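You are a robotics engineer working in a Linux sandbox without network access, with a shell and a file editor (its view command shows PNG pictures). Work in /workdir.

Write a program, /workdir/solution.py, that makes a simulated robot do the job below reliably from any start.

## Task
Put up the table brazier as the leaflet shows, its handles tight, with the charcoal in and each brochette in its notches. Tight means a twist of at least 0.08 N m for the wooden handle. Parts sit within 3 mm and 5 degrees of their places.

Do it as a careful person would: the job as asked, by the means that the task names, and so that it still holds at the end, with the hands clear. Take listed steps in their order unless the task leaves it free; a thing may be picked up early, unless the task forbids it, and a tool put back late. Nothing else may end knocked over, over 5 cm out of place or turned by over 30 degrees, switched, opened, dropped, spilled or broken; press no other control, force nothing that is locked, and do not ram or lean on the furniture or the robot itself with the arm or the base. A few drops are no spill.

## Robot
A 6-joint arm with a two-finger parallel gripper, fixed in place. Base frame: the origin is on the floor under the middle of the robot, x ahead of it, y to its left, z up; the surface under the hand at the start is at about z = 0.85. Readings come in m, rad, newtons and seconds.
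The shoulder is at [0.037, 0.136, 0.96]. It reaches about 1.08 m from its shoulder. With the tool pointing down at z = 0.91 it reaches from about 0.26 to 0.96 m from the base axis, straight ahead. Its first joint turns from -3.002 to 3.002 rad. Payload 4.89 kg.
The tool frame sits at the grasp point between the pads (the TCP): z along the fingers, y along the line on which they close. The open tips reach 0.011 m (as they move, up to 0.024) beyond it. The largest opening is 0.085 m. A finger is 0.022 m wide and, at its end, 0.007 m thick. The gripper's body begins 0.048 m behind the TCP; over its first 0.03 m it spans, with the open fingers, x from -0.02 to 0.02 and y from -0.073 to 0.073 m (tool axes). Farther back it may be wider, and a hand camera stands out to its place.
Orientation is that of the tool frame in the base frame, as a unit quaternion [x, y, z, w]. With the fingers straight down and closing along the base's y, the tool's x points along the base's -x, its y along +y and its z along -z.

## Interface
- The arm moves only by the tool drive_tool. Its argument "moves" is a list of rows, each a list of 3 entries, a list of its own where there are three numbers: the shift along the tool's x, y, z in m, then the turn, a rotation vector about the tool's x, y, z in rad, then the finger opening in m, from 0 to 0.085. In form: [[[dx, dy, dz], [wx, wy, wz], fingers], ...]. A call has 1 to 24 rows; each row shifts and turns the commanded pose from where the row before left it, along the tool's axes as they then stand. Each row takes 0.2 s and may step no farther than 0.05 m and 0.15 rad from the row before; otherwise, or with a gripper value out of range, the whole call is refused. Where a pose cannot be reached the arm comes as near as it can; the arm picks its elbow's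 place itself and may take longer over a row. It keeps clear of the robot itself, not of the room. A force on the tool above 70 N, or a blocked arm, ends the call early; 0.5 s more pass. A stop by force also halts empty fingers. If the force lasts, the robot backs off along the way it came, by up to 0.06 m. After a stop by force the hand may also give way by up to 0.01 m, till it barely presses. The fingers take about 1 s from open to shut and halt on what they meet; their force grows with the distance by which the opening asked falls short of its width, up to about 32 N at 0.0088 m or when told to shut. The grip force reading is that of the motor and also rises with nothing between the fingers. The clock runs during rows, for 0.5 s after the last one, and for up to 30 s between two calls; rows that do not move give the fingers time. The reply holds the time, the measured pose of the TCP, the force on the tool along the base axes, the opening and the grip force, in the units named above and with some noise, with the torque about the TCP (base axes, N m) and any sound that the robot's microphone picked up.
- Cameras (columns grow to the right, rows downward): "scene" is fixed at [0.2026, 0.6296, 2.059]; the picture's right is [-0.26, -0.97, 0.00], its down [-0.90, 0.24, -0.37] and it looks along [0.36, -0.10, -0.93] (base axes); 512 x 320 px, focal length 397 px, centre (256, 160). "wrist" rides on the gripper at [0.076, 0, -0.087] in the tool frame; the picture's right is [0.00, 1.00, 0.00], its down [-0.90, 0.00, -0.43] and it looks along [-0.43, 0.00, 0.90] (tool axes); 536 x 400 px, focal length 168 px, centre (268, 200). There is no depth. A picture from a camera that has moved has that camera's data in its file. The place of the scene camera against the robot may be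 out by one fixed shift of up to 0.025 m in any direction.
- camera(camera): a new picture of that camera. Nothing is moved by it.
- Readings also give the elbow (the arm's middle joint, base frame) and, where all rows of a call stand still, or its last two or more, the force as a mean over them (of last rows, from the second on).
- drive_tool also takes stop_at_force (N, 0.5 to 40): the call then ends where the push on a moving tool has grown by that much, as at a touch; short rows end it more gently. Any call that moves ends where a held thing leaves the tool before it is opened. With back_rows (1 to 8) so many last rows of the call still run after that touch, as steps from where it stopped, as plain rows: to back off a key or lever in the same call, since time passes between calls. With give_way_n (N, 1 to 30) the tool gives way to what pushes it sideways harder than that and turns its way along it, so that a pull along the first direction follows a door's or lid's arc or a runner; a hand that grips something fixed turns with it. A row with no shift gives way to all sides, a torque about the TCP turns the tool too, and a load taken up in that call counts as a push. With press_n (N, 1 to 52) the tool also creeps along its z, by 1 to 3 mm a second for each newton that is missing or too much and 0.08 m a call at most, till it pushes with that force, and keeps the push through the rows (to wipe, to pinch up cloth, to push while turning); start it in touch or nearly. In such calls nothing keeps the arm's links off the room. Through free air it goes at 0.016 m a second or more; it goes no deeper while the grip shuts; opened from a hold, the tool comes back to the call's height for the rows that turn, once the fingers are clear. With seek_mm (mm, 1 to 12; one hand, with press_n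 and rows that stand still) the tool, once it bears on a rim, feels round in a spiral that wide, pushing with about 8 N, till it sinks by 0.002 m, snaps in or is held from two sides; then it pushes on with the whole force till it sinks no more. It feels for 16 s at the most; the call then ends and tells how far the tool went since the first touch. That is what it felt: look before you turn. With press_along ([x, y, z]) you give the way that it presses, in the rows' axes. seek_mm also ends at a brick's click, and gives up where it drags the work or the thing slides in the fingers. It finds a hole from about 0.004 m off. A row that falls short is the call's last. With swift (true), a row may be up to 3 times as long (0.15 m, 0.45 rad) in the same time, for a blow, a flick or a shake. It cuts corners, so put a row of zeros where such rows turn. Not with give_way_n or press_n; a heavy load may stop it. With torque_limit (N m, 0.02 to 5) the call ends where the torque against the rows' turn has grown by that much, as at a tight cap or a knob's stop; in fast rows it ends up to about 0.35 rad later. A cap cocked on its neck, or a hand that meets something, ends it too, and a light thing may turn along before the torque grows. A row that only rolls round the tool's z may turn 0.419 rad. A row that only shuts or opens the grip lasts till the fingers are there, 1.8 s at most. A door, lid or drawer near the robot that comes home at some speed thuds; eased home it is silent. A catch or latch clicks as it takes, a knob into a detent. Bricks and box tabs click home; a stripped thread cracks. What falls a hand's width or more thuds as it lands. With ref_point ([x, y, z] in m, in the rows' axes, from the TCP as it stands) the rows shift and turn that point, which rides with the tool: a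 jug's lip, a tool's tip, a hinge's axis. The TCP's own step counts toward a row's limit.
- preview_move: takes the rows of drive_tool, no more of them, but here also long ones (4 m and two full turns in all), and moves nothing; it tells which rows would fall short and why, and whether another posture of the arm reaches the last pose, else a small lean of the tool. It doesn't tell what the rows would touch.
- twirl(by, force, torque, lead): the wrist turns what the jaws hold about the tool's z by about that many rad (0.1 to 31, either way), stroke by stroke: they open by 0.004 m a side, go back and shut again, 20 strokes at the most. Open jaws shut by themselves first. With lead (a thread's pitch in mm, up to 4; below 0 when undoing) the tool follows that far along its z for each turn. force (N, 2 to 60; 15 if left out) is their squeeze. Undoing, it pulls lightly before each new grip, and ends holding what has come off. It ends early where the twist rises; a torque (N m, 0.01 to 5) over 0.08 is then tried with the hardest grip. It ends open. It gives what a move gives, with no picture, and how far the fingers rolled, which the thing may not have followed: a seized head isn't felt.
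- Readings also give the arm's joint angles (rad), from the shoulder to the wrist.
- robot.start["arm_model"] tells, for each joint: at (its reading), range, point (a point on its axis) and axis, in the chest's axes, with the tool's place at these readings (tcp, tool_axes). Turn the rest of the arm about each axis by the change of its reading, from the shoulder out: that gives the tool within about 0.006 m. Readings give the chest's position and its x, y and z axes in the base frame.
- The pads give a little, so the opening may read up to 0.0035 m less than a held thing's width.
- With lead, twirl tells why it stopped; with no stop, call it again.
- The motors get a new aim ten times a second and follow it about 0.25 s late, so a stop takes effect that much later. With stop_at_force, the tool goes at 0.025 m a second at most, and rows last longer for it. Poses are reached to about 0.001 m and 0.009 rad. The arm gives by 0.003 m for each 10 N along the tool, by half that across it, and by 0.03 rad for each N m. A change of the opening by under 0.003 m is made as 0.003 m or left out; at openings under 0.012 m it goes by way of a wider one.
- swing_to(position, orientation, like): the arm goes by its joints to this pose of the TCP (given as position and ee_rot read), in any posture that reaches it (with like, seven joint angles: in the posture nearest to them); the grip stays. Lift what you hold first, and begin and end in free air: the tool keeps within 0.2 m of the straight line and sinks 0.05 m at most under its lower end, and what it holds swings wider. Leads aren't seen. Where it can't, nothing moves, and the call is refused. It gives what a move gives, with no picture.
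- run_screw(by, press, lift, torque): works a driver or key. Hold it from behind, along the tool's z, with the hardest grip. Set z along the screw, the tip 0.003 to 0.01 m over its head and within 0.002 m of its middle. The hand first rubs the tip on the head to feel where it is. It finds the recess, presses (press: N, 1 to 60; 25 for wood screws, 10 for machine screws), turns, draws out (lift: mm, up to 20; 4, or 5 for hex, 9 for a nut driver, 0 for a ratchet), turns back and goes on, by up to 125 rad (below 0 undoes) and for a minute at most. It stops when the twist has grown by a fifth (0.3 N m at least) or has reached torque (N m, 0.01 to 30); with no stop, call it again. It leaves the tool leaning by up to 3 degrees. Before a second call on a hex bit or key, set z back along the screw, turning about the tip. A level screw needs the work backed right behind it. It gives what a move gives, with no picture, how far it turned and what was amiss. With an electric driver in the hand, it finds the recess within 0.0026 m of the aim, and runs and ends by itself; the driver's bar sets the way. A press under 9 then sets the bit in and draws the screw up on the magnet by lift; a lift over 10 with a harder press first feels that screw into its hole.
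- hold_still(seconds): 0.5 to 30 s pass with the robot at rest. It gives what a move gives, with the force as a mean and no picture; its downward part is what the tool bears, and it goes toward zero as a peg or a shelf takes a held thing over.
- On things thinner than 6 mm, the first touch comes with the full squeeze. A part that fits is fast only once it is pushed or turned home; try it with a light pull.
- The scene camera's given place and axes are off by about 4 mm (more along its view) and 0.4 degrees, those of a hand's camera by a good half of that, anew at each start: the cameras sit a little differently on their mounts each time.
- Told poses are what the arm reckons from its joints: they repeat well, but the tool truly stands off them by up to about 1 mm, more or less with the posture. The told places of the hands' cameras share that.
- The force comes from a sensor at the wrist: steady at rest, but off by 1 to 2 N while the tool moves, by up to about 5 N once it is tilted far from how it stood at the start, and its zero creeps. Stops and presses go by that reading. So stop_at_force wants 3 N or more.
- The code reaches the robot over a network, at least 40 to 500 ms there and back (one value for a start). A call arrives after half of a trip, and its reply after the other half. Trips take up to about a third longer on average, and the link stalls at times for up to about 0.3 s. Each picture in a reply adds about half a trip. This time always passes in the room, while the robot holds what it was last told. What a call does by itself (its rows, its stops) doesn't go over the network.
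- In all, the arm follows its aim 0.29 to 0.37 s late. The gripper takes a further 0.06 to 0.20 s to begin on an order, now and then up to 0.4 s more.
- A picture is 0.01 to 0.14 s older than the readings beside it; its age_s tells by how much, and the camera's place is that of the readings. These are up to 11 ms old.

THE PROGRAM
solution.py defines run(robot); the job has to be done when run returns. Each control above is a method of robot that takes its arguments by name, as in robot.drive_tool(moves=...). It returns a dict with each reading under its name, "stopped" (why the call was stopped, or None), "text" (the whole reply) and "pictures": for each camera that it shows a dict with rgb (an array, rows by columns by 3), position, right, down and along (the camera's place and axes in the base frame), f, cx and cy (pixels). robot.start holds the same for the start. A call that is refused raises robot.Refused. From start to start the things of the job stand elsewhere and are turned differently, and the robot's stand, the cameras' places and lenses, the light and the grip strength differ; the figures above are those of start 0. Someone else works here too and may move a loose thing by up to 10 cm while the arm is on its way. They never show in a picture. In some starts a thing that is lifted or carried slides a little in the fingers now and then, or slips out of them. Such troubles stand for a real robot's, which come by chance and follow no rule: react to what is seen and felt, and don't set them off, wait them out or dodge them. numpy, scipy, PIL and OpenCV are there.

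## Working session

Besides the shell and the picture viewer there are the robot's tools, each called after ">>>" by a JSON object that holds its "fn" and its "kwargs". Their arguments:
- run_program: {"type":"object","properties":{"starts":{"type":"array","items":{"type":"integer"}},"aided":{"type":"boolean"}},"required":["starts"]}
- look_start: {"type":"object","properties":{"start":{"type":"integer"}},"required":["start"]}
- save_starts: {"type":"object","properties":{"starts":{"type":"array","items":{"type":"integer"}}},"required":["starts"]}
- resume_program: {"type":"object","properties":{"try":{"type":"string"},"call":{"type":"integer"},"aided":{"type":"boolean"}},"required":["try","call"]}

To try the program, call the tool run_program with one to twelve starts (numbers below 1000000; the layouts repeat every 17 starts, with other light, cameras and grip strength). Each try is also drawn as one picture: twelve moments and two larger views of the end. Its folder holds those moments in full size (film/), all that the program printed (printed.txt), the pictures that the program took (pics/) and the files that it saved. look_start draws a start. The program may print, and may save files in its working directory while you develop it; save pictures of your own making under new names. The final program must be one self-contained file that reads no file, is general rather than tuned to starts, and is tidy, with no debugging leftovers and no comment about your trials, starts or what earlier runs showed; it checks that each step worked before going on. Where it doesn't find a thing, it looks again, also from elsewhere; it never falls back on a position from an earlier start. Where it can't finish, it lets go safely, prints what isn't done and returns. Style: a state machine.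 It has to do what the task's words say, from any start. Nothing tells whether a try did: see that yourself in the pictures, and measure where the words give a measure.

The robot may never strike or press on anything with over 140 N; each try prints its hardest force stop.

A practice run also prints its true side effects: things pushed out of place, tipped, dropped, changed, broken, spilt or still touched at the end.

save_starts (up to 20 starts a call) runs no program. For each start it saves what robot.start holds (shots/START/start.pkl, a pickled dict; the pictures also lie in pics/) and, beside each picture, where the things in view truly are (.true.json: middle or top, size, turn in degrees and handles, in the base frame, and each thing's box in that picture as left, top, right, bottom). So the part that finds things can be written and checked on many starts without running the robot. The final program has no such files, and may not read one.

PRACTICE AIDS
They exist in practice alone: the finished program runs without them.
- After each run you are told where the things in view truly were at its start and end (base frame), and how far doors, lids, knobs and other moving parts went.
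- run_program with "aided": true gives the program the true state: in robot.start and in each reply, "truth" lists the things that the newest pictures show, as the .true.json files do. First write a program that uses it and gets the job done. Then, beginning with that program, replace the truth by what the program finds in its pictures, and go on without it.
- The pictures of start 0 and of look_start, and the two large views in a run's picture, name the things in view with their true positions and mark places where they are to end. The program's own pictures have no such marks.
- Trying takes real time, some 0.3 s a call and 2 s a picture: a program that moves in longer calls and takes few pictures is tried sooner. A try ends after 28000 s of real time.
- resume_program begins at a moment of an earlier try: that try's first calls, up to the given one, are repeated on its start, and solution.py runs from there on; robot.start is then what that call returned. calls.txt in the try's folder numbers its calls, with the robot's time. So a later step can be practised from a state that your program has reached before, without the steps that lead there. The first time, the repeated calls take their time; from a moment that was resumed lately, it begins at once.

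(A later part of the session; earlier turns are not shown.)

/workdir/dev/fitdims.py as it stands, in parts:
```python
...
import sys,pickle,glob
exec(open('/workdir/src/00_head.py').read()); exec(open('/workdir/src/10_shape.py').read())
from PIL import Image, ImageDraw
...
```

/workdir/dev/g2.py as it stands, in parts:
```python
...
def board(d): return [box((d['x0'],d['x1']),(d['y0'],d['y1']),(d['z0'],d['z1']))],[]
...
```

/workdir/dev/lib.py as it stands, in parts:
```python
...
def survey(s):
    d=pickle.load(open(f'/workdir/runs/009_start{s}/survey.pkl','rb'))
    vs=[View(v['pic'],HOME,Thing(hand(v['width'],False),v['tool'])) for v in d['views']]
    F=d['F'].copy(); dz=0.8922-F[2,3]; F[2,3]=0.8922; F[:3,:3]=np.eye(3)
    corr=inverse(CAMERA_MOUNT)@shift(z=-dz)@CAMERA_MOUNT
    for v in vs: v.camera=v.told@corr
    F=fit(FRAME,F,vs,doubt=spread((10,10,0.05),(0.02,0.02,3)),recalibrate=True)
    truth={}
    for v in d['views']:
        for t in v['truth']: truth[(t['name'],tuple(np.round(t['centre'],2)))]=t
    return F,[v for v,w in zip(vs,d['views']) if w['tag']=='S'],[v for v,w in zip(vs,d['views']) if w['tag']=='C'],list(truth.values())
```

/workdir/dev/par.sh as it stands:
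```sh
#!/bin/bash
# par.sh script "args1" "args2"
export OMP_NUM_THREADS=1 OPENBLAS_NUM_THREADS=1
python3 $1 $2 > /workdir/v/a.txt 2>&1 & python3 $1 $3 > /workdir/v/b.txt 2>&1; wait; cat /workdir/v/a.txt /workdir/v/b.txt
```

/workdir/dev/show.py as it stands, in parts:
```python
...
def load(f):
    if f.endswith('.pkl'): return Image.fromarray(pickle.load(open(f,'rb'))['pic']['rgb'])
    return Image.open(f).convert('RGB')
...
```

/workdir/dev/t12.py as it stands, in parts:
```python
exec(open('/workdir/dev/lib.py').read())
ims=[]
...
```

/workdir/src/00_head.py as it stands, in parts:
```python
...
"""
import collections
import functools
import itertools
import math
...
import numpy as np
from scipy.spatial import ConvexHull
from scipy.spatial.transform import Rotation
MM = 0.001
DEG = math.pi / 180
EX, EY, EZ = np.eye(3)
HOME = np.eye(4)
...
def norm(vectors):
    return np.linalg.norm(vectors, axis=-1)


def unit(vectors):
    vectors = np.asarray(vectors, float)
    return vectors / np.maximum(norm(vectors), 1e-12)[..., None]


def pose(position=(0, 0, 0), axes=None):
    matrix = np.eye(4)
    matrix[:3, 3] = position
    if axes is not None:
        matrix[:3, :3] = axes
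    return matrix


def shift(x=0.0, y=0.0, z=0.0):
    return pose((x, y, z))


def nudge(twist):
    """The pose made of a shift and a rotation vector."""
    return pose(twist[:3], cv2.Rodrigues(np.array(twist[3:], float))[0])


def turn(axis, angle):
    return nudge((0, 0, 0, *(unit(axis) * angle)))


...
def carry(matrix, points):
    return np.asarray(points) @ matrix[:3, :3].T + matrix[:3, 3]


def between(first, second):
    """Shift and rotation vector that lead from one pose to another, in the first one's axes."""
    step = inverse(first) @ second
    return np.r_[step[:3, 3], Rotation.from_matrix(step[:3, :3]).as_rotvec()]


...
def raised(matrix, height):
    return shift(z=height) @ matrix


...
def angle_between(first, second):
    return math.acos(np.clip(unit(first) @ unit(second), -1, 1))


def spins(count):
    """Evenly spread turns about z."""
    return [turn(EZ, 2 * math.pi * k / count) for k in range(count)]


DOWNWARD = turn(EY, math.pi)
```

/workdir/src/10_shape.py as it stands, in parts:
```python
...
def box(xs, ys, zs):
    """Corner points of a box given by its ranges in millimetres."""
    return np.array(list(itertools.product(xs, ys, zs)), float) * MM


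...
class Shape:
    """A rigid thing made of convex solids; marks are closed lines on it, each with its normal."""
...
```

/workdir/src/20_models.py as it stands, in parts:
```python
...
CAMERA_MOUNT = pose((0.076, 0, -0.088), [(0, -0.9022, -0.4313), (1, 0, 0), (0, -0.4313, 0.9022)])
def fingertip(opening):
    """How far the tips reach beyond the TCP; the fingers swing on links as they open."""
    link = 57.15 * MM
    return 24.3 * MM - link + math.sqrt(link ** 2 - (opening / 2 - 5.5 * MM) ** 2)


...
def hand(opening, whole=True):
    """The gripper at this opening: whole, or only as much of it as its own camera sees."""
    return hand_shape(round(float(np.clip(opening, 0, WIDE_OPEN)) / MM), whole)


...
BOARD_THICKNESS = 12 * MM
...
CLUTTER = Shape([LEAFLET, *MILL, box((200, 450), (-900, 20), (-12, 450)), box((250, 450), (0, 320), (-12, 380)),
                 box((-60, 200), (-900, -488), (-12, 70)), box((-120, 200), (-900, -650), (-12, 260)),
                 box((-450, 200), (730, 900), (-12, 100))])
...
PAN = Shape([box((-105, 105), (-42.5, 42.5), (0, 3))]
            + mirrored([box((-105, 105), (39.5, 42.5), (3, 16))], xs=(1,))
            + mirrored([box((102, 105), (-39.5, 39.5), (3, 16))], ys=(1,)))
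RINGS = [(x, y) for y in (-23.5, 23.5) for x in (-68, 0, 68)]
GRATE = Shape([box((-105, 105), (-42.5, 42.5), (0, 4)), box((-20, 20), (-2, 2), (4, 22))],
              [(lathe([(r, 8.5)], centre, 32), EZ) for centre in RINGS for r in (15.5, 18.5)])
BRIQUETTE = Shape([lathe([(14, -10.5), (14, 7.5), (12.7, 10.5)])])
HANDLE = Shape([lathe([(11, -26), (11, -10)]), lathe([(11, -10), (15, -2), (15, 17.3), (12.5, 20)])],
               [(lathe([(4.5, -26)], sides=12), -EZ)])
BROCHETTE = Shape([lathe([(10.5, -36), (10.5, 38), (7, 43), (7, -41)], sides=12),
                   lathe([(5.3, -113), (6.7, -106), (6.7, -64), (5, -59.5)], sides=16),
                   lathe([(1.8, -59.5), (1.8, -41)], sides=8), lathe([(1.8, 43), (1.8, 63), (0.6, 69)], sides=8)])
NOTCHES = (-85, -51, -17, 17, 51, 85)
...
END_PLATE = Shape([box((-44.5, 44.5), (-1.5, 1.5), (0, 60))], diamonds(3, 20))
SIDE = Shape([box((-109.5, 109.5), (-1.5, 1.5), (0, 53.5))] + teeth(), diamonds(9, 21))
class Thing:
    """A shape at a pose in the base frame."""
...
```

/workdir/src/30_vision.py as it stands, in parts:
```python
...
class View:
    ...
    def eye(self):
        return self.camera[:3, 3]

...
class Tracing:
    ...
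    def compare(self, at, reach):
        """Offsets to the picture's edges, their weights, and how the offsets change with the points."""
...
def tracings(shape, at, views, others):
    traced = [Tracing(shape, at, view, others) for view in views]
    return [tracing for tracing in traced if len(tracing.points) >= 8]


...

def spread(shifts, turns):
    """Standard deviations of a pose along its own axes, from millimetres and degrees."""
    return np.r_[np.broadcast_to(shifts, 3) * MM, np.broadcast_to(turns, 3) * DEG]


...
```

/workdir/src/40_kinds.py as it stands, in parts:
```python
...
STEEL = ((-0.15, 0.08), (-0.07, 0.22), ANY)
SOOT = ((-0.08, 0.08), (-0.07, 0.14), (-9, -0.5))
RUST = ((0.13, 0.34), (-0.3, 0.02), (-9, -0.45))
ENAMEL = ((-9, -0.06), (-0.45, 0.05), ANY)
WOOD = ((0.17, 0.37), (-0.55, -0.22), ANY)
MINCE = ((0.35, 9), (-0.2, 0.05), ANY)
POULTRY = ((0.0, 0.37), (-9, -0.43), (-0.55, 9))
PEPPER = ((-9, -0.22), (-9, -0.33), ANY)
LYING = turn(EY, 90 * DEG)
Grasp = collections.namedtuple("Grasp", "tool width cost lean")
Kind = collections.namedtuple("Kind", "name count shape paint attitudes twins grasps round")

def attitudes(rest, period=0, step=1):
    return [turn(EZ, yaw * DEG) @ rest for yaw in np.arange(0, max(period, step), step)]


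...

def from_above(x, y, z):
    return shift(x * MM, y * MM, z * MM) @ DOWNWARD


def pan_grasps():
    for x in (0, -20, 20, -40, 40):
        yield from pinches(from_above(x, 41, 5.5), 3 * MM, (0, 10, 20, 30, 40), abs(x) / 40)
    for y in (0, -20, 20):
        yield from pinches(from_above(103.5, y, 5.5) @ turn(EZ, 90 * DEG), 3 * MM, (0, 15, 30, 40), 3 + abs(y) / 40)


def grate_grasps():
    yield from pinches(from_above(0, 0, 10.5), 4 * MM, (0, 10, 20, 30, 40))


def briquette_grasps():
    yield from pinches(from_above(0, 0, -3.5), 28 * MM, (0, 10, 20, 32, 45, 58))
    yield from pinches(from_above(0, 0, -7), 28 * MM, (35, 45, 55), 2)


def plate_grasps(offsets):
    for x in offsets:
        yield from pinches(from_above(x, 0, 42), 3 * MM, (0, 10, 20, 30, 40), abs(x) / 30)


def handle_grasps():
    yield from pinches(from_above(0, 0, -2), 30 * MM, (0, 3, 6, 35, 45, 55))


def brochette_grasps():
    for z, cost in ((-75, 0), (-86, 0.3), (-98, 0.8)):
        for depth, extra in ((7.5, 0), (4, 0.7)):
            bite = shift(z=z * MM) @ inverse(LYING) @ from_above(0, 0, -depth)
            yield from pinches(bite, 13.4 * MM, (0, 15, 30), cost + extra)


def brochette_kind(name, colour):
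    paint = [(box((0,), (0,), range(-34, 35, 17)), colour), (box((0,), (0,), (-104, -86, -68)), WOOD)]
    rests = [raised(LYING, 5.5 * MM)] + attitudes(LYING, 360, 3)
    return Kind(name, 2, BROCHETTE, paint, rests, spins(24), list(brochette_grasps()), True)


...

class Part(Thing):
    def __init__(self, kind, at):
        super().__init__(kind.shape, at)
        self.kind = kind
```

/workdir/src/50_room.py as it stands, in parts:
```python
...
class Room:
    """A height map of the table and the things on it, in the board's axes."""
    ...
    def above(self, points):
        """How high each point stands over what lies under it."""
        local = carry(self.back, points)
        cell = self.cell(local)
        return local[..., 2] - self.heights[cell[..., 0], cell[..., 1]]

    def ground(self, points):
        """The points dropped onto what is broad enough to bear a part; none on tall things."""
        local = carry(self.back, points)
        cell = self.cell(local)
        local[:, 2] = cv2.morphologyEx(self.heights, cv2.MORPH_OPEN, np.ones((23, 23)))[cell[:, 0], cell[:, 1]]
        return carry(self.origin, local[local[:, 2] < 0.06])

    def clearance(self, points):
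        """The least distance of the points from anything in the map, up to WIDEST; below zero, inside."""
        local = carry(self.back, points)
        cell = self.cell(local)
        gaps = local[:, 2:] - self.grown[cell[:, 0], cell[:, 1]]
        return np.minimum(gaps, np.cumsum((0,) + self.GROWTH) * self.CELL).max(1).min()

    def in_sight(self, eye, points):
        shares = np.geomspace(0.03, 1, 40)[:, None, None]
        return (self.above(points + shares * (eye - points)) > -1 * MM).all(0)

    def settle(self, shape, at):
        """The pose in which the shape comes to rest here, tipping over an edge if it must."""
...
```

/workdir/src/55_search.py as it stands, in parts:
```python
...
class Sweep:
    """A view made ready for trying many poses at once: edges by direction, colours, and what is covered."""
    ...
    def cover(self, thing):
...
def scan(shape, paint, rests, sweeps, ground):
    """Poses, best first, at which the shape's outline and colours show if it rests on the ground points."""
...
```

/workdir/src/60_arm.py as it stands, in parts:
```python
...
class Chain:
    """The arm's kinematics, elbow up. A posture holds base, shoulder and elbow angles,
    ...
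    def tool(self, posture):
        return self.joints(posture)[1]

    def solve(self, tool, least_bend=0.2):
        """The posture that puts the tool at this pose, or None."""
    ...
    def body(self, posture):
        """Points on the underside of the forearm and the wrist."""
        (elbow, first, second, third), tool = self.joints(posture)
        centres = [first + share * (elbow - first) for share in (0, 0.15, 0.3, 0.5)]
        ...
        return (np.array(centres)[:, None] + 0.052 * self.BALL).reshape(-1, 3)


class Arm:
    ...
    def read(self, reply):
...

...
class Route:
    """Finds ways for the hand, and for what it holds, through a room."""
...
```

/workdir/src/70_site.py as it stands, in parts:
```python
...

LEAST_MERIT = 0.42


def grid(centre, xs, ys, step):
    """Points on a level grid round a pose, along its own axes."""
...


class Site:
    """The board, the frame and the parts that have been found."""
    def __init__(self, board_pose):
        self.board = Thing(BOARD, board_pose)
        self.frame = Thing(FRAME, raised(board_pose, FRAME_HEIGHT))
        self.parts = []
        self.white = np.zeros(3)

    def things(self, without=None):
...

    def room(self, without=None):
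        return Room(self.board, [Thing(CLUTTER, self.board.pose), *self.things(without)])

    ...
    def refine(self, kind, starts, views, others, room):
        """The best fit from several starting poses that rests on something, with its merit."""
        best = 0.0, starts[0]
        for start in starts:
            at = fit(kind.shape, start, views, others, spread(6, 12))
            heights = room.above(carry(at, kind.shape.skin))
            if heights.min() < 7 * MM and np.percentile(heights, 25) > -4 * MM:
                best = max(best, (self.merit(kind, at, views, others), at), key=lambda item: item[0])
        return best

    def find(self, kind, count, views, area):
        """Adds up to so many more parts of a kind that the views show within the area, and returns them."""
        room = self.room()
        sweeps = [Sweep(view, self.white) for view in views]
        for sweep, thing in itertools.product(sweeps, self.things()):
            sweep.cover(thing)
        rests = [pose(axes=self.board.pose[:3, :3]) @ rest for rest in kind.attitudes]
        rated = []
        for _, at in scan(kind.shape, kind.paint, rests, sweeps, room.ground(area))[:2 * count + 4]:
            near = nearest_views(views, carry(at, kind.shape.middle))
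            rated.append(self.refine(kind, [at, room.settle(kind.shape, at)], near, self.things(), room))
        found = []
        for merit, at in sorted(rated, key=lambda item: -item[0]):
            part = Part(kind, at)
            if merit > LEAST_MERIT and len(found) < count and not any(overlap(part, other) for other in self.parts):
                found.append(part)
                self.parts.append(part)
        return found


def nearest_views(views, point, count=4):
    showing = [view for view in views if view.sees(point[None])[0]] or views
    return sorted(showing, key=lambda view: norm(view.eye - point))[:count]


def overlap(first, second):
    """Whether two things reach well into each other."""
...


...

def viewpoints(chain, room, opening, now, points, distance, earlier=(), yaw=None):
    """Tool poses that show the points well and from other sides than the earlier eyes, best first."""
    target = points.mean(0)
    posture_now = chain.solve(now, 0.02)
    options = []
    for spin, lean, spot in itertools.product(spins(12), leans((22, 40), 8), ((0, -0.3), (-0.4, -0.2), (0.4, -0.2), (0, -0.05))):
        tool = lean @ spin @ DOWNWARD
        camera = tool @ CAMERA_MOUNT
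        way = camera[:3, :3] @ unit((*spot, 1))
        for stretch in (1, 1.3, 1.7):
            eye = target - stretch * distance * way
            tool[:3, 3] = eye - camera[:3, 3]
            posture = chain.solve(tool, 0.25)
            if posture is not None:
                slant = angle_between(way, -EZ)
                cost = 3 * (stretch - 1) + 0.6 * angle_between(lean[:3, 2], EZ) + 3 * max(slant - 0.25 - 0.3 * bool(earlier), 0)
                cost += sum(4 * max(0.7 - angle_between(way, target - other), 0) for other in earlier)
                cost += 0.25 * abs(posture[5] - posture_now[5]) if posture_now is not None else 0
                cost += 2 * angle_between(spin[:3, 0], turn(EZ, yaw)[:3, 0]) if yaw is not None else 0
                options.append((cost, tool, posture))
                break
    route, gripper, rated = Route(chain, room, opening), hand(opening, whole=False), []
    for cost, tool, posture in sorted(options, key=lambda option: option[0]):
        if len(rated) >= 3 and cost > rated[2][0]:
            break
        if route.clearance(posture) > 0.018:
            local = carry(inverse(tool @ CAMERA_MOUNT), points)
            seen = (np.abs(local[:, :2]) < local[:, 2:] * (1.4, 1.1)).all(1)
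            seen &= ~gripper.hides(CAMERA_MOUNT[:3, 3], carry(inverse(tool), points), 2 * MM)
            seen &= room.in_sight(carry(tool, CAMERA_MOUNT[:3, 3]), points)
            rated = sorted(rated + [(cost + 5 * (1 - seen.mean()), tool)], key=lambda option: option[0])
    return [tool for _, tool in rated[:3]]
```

View /workdir/v/o.png

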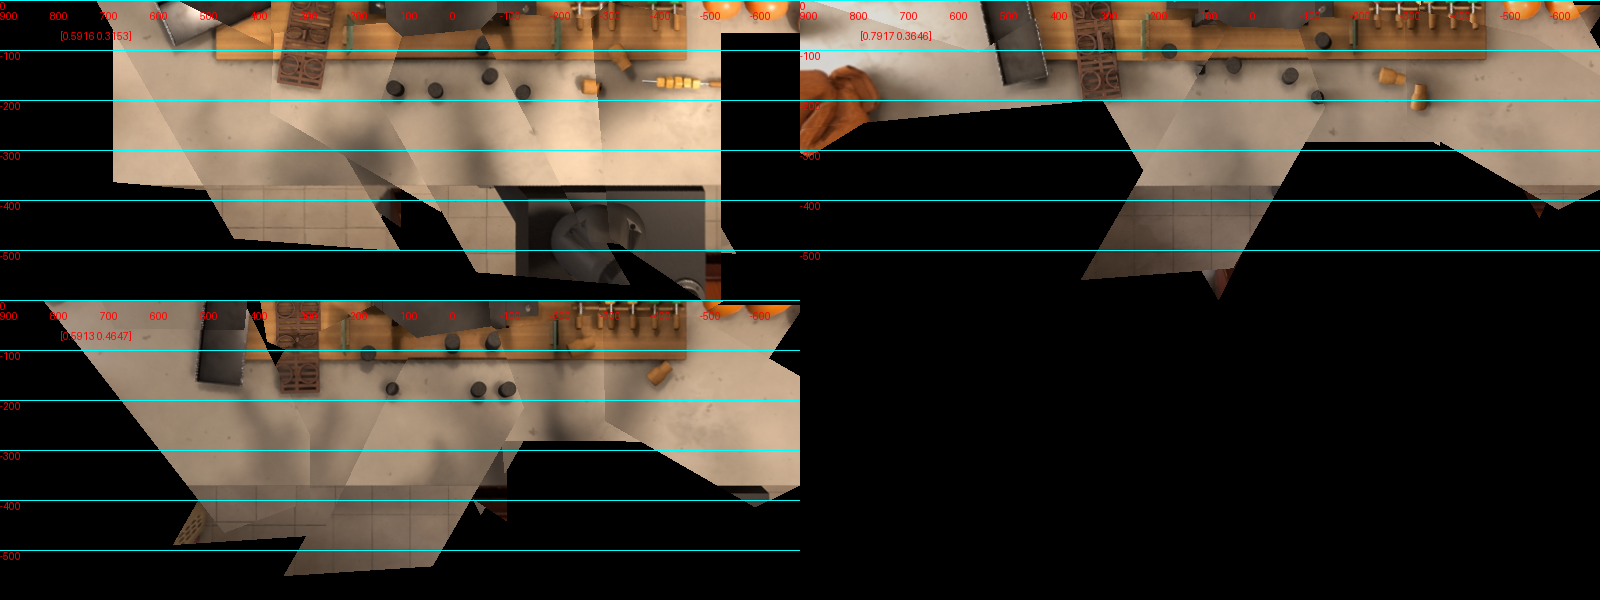

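```bash
cd /workdir
python3 - <<'E'
p='/workdir/src/40_kinds.py'; s=open(p).read()
s=s.replace('"name count shape paint attitudes twins grasps round"','"name count shape paint attitudes homes twins grasps round"')
a=s.index('def brochette_kind'); b=s.index('class Part')
s=s[:a]+'''def spot(x, y, z, yaw=0):
    return shift(x * MM, y * MM, z * MM) @ turn(EZ, yaw * DEG)


def brochette_kind(name, colour):
    paint = [(box((0,), (0,), range(-34, 35, 17)), colour), (box((0,), (0,), (-104, -86, -68)), WOOD)]
    rack = [spot(45.5, -252 - 39 * k, 16) @ LYING for k in range(6)]
    return Kind(name, 2, BROCHETTE, paint, attitudes(LYING, 360, 3), rack, spins(24), list(brochette_grasps()), True)


def plate_kind(name, shape, painted, holders, offsets):
    rests = attitudes(HOME, 180, 3) + attitudes(turn(EX, 90 * DEG), 360, 4)
    paint = [(box(painted, (0,), (36, 48)), ENAMEL)]
    return Kind(name, 2, shape, paint, rests, holders, spins(2), list(plate_grasps(offsets)), False)


ASH_PAN = Kind("ash pan", 1, PAN, [(box((-85, -40, 0, 40, 85), (-25, 25), (3,)), STEEL)],
               attitudes(HOME, 180, 3), [], spins(2), list(pan_grasps()), False)
FIRE_GRATE = Kind("grate", 1, GRATE, [(box((-100, -68, -34, 0, 34, 68, 100), (-39, 0, 39), (4,)), RUST)],
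                  attitudes(HOME, 180, 3), [], spins(2), list(grate_grasps()), False)
CHARCOAL = Kind("briquette", 6, BRIQUETTE, [(box((-6, 6), (-6, 6), (-4, 4)), SOOT)],
                attitudes(HOME) + attitudes(LYING, 180, 15), [], spins(24), list(briquette_grasps()), True)
END = plate_kind("end plate", END_PLATE, (-34, -12, 12, 34), [spot(-68, y, 0) for y in (-208, 208)], (0, -15, 15))
NOTCHED_SIDE = plate_kind("notched side", SIDE, (-98, -60, -20, 20, 60, 98),
                          [spot(100.5, y, 0, 90) for y in (-120, 120)], (0, -34, 34, -68, 68))
KNOB = Kind("handle", 2, HANDLE, [(box((-5, 5), (-5, 5), (-18, 12)), WOOD)],
            [HOME, DOWNWARD] + attitudes(LYING, 360, 12), [], spins(24), list(handle_grasps()), True)
KEFTA = brochette_kind("kefta brochette", MINCE)
CHICKEN = brochette_kind("chicken brochette", POULTRY)
PEPPERS = brochette_kind("pepper brochette", PEPPER)
KINDS = (NOTCHED_SIDE, END, KEFTA, PEPPERS, CHICKEN, FIRE_GRATE, ASH_PAN, CHARCOAL, KNOB)

# The leaflet's steps: a kind of part and its seat in the frame's axes.
Step = collections.namedtuple("Step", "kind seat")
STEPS = ([Step(ASH_PAN, spot(0, 0, 0, 90)), Step(FIRE_GRATE, spot(0, 0, 16, 90))]
         + [Step(CHARCOAL, spot(-y, x, 30.5)) for x, y in RINGS]
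         + [Step(END, spot(0, y, 0)) for y in (115.5, -115.5)]
         + [Step(NOTCHED_SIDE, spot(x, 0, 0, 90)) for x in (50.5, -50.5)]
         + [Step(KNOB, spot(0, y, 26)) for y in (160, -160)]
         + [Step(kind, spot(0, y, 55.3) @ LYING)
            for kind, y in zip((KEFTA, CHICKEN, PEPPERS, PEPPERS, CHICKEN, KEFTA), NOTCHES)])


class Part(Thing):
    """A loose part; step is the leaflet's step that it has been set in place for, if any."""

    def __init__(self, kind, at):
        super().__init__(kind.shape, at)
        self.kind = kind
        self.step = None

    def misfit(self, place):
        """By how far and by what angle the part is off a place, whichever way round it may sit."""
        distance = norm(self.middle - carry(place, self.shape.middle))
        if self.kind.round:
            return distance, angle_between(self.pose[:3, 2], place[:3, 2])
        return distance, min(norm(between(self.pose @ twin, place)[3:]) for twin in self.kind.twins)
'''
s=s.replace('''def from_above(x, y, z):
    return shift(x * MM, y * MM, z * MM) @ DOWNWARD
''','''def spot(x, y, z, yaw=0):
    """A pose from millimetres and degrees."""
    return shift(x * MM, y * MM, z * MM) @ turn(EZ, yaw * DEG)


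def from_above(x, y, z):
    return spot(x, y, z) @ DOWNWARD
''').replace('''def spot(x, y, z, yaw=0):
    return shift(x * MM, y * MM, z * MM) @ turn(EZ, yaw * DEG)


def brochette_kind''','def brochette_kind')
open(p,'w').write(s)

p='/workdir/src/30_vision.py'; s=open(p).read()
a=s.index('def spread')
s=s[:a]+'''def belief(shifts, turns, about=HOME):
    """How firmly a pose is held to its prior, from standard deviations in millimetres and degrees
    along the axes of a pivot, which is given in the pose's own axes."""
    axes = about[:3, :3].T
    at_pivot = np.block([[axes, axes @ np.cross(np.eye(3), about[:3, 3]).T], [np.zeros((3, 3)), axes]])
    scaled = at_pivot / np.r_[np.broadcast_to(shifts, 3) * MM, np.broadcast_to(turns, 3) * DEG][:, None]
    return scaled.T @ scaled


def fit(shape, start, views, others, firmness, reaches=(5, 3, 2, 1.5), prior=None, recalibrate=False):
    """The pose near the start that lays the shape's edges on those of the views.

    With recalibrate, the camera's place on its mount is fitted too and the views are corrected.
    """
    at, prior = start, start if prior is None else prior
    stiffness = block_diag(firmness, belief(4, 0.5) if recalibrate else belief(1e-3, 1e-4))
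    for reach in reaches:
        traced = tracings(shape, at, views, others)
        for _ in range(3 if traced else 0):
            remount = between(views[0].told, views[0].camera) * recalibrate
            matrix, vector = stiffness, -stiffness @ np.r_[between(prior, at), remount]
            for tracing in traced:
                offsets, strengths, lengths, pull, local, relative = tracing.compare(at, reach)
                own = pull @ relative[:3, :3]
                rows = np.c_[own, np.cross(tracing.points, own), -pull, -np.cross(local, pull)]
                weights = strengths * lengths * np.where(tracing.outline, 0.3, 0.15) / (1 + (offsets / (0.35 * reach)) ** 2)
                matrix = matrix + rows.T @ (rows * weights[:, None])
                vector = vector + rows.T @ (weights * offsets)
            step = np.linalg.solve(matrix, vector)
            at = at @ nudge(step[:6])
            for view in views if recalibrate else ():
                view.camera = view.camera @ nudge(step[6:])
    return at
'''
open(p,'w').write(s)
p='/workdir/src/00_head.py'; s=open(p).read()
s=s.replace("from scipy.spatial import ConvexHull","from scipy.linalg import block_diag\nfrom scipy.spatial import ConvexHull").replace("import collections\n","import collections\nimport enum\n")
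open(p,'w').write(s)
p='/workdir/dev/lib.py'; s=open(p).read()
s=s.replace("doubt=spread((10,10,0.05),(0.02,0.02,3))","(),belief((10,10,0.05),(0.02,0.02,3))")
open(p,'w').write(s)

p='/workdir/src/70_site.py'; s=open(p).read()
s=s.replace("spread(6, 12)","belief(6, 12)")
a=s.index('    def find(');b=s.index('def nearest_views')
s=s[:a]+'''    def missing(self, kind):
        return kind.count - sum(part.kind is kind for part in self.parts)

    def admit(self, kind, rated, least):
        """Takes the best of the rated poses for missing parts of the kind, where there is room for them."""
        for merit, at in sorted(rated, key=lambda item: -item[0]):
            part = Part(kind, at)
            if merit > least and self.missing(kind) and not any(overlap(part, other) for other in self.parts):
                self.parts.append(part)

    def find(self, kind, views, area):
        """Looks in the views for the missing parts of a kind: in the board's holders, then all over the area."""
        room = self.room()

        def rate(starts):
            return self.refine(kind, starts, nearest_views(views, carry(starts[0], kind.shape.middle)), self.things(), room)

        self.admit(kind, [rate([self.board.pose @ home]) for home in kind.homes], SURE_MERIT)
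        if self.missing(kind):
            sweeps = [Sweep(view, self.white) for view in views]
            for sweep, thing in itertools.product(sweeps, self.things()):
                sweep.cover(thing)
            rests = [pose(axes=self.board.pose[:3, :3]) @ rest for rest in kind.attitudes]
            peaks = scan(kind.shape, kind.paint, rests, sweeps, room.ground(area))[:2 * self.missing(kind) + 5]
            self.admit(kind, [rate([at, room.settle(kind.shape, at)]) for _, at in peaks], LEAST_MERIT)


'''+s[b:]
s=s.replace("LEAST_MERIT = 0.42\n","LEAST_MERIT = 0.42\nSURE_MERIT = 0.48\nUNSEEN = Shape([box((-280, 120), (-520, 650), (-12, 65))])\n")
s=s.replace("        self.parts = []\n","        self.parts = []\n        self.surveyed = False\n")
s=s.replace('''        return Room(self.board, [Thing(CLUTTER, self.board.pose), *self.things(without)])''','''        around = [CLUTTER] if self.surveyed else [CLUTTER, UNSEEN]
        return Room(self.board, [Thing(shape, self.board.pose) for shape in around] + self.things(without))''')
s=s.replace('''def viewpoints(chain, room, opening, now, points, distance, earlier=(), yaw=None):''','''def viewpoints(route, opening, now, points, distance, earlier, yaw):''')
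s=s.replace("    target = points.mean(0)\n    posture_now","    chain, target = route.chain, points.mean(0)\n    posture_now")
s=s.replace("    route, gripper, rated = Route(chain, room, opening), hand(opening, whole=False), []","    gripper, rated = hand(opening, whole=False), []")
s=s.replace("seen &= room.in_sight(carry(tool, CAMERA_MOUNT[:3, 3]), points)","seen &= route.room.in_sight(carry(tool, CAMERA_MOUNT[:3, 3]), points) | ~exposed")
s=s.replace("    options = []\n    for spin, lean, spot in","    exposed = route.room.above(points) > -1 * MM\n    options = []\n    for spin, lean, bearing in").replace("unit((*spot, 1))","unit((*bearing, 1))")
s=s.replace("cost += 0.25 * abs(posture[5] - posture_now[5]) if posture_now is not None else 0","cost += 0.1 * abs(posture[5]) + (0.2 * abs(posture[5] - posture_now[5]) if posture_now is not None else 0)")
open(p,'w').write(s)
E
cat > src/80_plan.py <<'E'


# ---------------------------------------------------------------- choosing grasps

APPROACH = 0.036
Stand = collections.namedtuple("Stand", "cost tool opening lift")
Plan = collections.namedtuple("Plan", "cost grasp pick place target final")


def backed_off(tool, distance=APPROACH):
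    return tool @ shift(z=-distance)


class Planner:
    """Chooses how to take a part and how to set it down, in a room that holds everything else."""

    def __init__(self, chain, room, kind):
        self.chain = chain
        self.room = room
        self.kind = kind

    def lift(self, at, clearance):
        """How far straight up the part has to be from this pose to be clear of what is round it."""
        points = carry(at, self.kind.shape.skin)
        heights = np.arange(14, 75, 3) * MM
        return next((h for h in heights if self.room.clearance(points + h * EZ) >= clearance), heights[-1])

    def stand(self, tool, width, slacks, lift):
        """The cost of coming to this tool pose with open fingers and of rising from it, or None."""
        slant = angle_between(tool[:3, 2], -EZ)
        postures = [self.chain.solve(at, 0.14) for at in (tool, backed_off(tool), raised(tool, lift))] if slant < 1.1 else [None]
        if any(posture is None for posture in postures) or np.ptp(postures, axis=0)[5] > 1:
            return None
        cost = slant + 0.3 * abs(postures[0][5]) + 3 * abs(tool[2, 1]) + 4 * max(0.4 - min(p[2] for p in postures), 0)
        best = None
        for rank, slack in enumerate(slacks):
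            points = hand(width + slack).skin
            tips = points[:, 2] > fingertip(width + slack) - 6 * MM
            clear = [self.room.clearance(carry(tool, points[tips])) + 2.5 * MM,
                     self.room.clearance(np.vstack([carry(tool, points[~tips]), self.chain.body(postures[0])]))]
            if min(clear) > 3.5 * MM:
                clear += [self.room.clearance(carry(backed_off(tool, share * APPROACH), points)) for share in (0.3, 0.65, 1)]
            if min(clear) > 2.5 * MM and len(clear) > 2:
                option = Stand(cost + 0.5 * rank + 0.3 * max(8 - min(clear) / MM, 0), tool, width + slack, lift)
                best = option if best is None or option.cost < best.cost else best
        return best

    def best_stand(self, at, hold, width, slacks, lift):
        """The cheapest way for the hand to be at a part's pose, over the ways round that the part may be."""
        options = [self.stand(at @ twin @ hold, width, slacks, lift) for twin in self.kind.twins]
        return min(filter(None, options), key=lambda option: option.cost, default=None)

    def taking(self, at, grasp):
        return self.best_stand(at, grasp.tool, grasp.width, (14 * MM, 8 * MM), self.lift(at, 2.5 * MM))

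    def setting(self, at, hold, width):
        return self.best_stand(at, hold, width, (max(8 * MM, 13 * MM - width),), self.lift(at, 8 * MM))

    def direct(self, at, target, final, picks=None):
        """The cheapest plan that brings the part from its pose to the target in one go, or None."""
        picks = {} if picks is None else picks
        best = None
        for index, grasp in sorted(enumerate(self.kind.grasps), key=lambda item: item[1].cost):
            if best and grasp.cost > best.cost:
                break
            if final and self.kind is KNOB and grasp.lean > 10:
                continue
            if index not in picks:
                picks[index] = self.taking(at, grasp)
            place = picks[index] and self.setting(target, grasp.tool, grasp.width)
            if place:
                cost = grasp.cost + picks[index].cost + place.cost
                best = Plan(cost, grasp, picks[index], place, target, final) if not best or cost < best.cost else best
        return best

    def resting_places(self, near):
        """Poses on the bare table in front of the board where the part could stand, nearest first."""
        shape = self.kind.shape
        rest = LYING if shape is BROCHETTE else HOME
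        axes = self.room.origin @ turn(EZ, 90 * DEG) @ rest
        table = raised(self.room.origin, -BOARD_THICKNESS - carry(rest, shape.corners)[:, 2].min())
        points = grid(table, (-0.29, -0.17), (-0.45, 0.45), 0.03)
        for point in points[np.argsort(norm(points - near))]:
            at = pose(point, axes[:3, :3])
            under = carry(at, shape.skin)
            under[:, 2] = self.room.origin[2, 3] + 0.012 - BOARD_THICKNESS
            if all(self.room.clearance(under + 0.025 * way) > 0.0119 for way in (EX, -EX, EY, -EY)):
                yield at

    def plan(self, at, seat):
        """A plan that seats the part, or one that stands it on the table to be taken anew, or None."""
        picks = {}
        best = self.direct(at, seat, True, picks)
        if best is None or best.cost > 7:
            for place in itertools.islice(self.resting_places(at[:3, 3]), 0, 40, 4):
                first = self.direct(at, place, False, picks)
                second = first and self.direct(place, seat, True)
                if second and (best is None or max(first.cost, second.cost) + 1.5 < best.cost):
                    return first
        return best
E
cat > dev/t13.py <<'E'
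exec(open('/workdir/dev/lib.py').read())
cv2.setNumThreads(1); K={k.name:k for k in KINDS}
for s in map(int,sys.argv[1:]):
    d=pickle.load(open(f'/workdir/runs/009_start{s}/survey.pkl','rb')); F=shift(*d['F'][:2,3],0.892); site=Site(raised(F,-0.03)); site.surveyed=True
    ch=Chain(pickle.load(open(f'/workdir/shots/{s}/start.pkl','rb')))
    site.parts=[Part(K[n],p) for n,p in pickle.load(open(f'/workdir/v/parts{s}.pkl','rb'))]; out=[]; t=time.time()
    for st in STEPS:
        seat=F@st.seat
        part=min([p for p in site.parts if p.kind is st.kind and not p.step],key=lambda p:norm(p.middle-seat[:3,3]))
        for _ in range(3):
            pl=Planner(ch,site.room(part),part.kind).plan(part.pose,seat)
            if not pl: out.append(part.kind.name[:3]+'!!!'); break
            out.append('%s%s%.1f/%d'%(part.kind.name[:3],'' if pl.final else '>',pl.cost,pl.grasp.lean)); part.pose=pl.target
            if pl.final: break
        part.pose=seat; part.step=st
    print(s,' '.join(out),'%.0fs'%(time.time()-t),flush=True)
E
timeout 570 dev/par.sh dev/t13.py "1 2 3 4 5" "6 7 8 9 10"
```

```text
1 ash3.4/30 gra0.5/0 bri0.3/0 bri0.8/0 bri!!! bri0.2/0 bri0.8/0 bri!!! end0.5/0 end0.2/0 not2.0/0 not2.5/0 han>4.1/55 han0.2/0 han>4.5/55 han0.4/0 kef1.5/0 chi1.6/0 pep1.6/0 pep3.5/0 chi1.2/0 kef0.8/0 17s
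2 ash>6.2/30 ash1.8/10 gra2.5/20 bri0.4/0 bri1.0/0 bri0.4/0 bri0.4/0 bri!!! bri0.5/0 end0.6/0 end0.2/0 not1.9/0 not3.3/0 han!!! han>4.8/55 han0.4/0 kef1.2/0 chi1.4/0 pep1.6/0 pep2.6/0 chi1.2/0 kef1.6/0 17s
3 ash3.1/30 gra2.2/20 bri0.2/0 bri1.4/0 bri0.1/0 bri0.1/0 bri0.8/0 bri!!! end0.5/0 end0.2/0 not2.0/0 not4.0/20 han>4.6/55 han0.3/0 han>5.0/55 han0.4/0 kef1.3/0 chi1.6/0 pep1.8/0 pep3.5/0 chi1.3/0 kef1.1/0 17s
4 ash5.0/40 gra1.8/10 bri0.5/0 bri!!! bri0.8/0 bri0.1/0 bri!!! bri0.2/0 end1.1/10 end0.1/0 not2.1/0 not6.0/30 han>6.1/55 han1.6/6 han>4.8/55 han0.4/0 kef1.3/0 chi1.6/0 pep1.7/0 pep2.6/0 chi1.6/0 kef1.1/0 15s
5 ash3.7/30 gra0.7/0 bri0.3/0 bri0.8/0 bri0.8/0 bri!!! bri0.8/0 bri0.2/0 end0.4/0 end0.1/0 not2.0/0 not2.5/0 han!!! han>5.6/55 han0.4/0 kef1.3/0 chi1.5/0 pep1.6/0 pep3.8/0 chi1.4/0 kef1.3/0 16s
6 ash1.5/10 gra0.7/0 bri0.3/0 bri0.8/0 bri0.1/0 bri0.2/0 bri0.8/0 bri!!! end0.5/0 end0.1/0 not2.0/0 not2.6/0 han>4.6/55 han0.2/0 han>5.1/55 han0.4/0 kef1.1/0 chi1.6/0 pep1.6/0 pep2.5/0 chi2.5/0 kef1.5/0 21s
7 ash>6.6/40 ash1.1/0 gra1.4/10 bri0.3/0 bri!!! bri0.1/0 bri0.5/0 bri0.8/0 bri0.3/0 end0.5/0 end0.2/0 not2.0/0 not2.1/0 han>5.4/55 han0.2/0 han>4.7/55 han0.4/0 kef1.2/0 chi1.5/0 pep1.5/0 pep3.4/0 chi1.3/0 kef1.4/0 17s
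8 ash>6.9/30 ash1.2/10 gra1.2/0 bri0.4/0 bri1.1/0 bri0.7/0 bri0.1/0 bri0.8/0 bri0.7/0 end0.6/0 end0.2/0 not1.9/0 not3.1/10 han>5.5/45 han0.2/0 han>5.5/55 han0.3/0 kef1.0/0 chi1.5/0 pep1.4/0 pep3.7/0 chi1.6/0 kef1.6/0 19s
9 ash>6.3/40 ash1.3/10 gra2.0/20 bri!!! bri1.6/0 bri0.4/0 bri0.4/0 bri0.9/0 bri0.6/0 end0.5/0 end0.1/0 not3.1/10 not2.0/0 han>5.5/55 han0.3/0 han>4.3/55 han0.4/0 kef1.1/0 chi1.3/0 pep1.7/0 pep3.7/0 chi1.1/0 kef1.2/0 17s
10 ash>6.9/40 ash0.9/0 gra1.3/10 bri0.4/0 bri0.8/0 bri!!! bri!!! bri0.8/0 bri0.2/0 end0.5/0 end0.2/0 not1.9/0 not2.1/0 han!!! han>4.2/55 han0.4/0 kef1.0/0 chi1.5/0 pep1.7/0 pep3.6/0 chi1.3/0 kef1.5/0 13s
```

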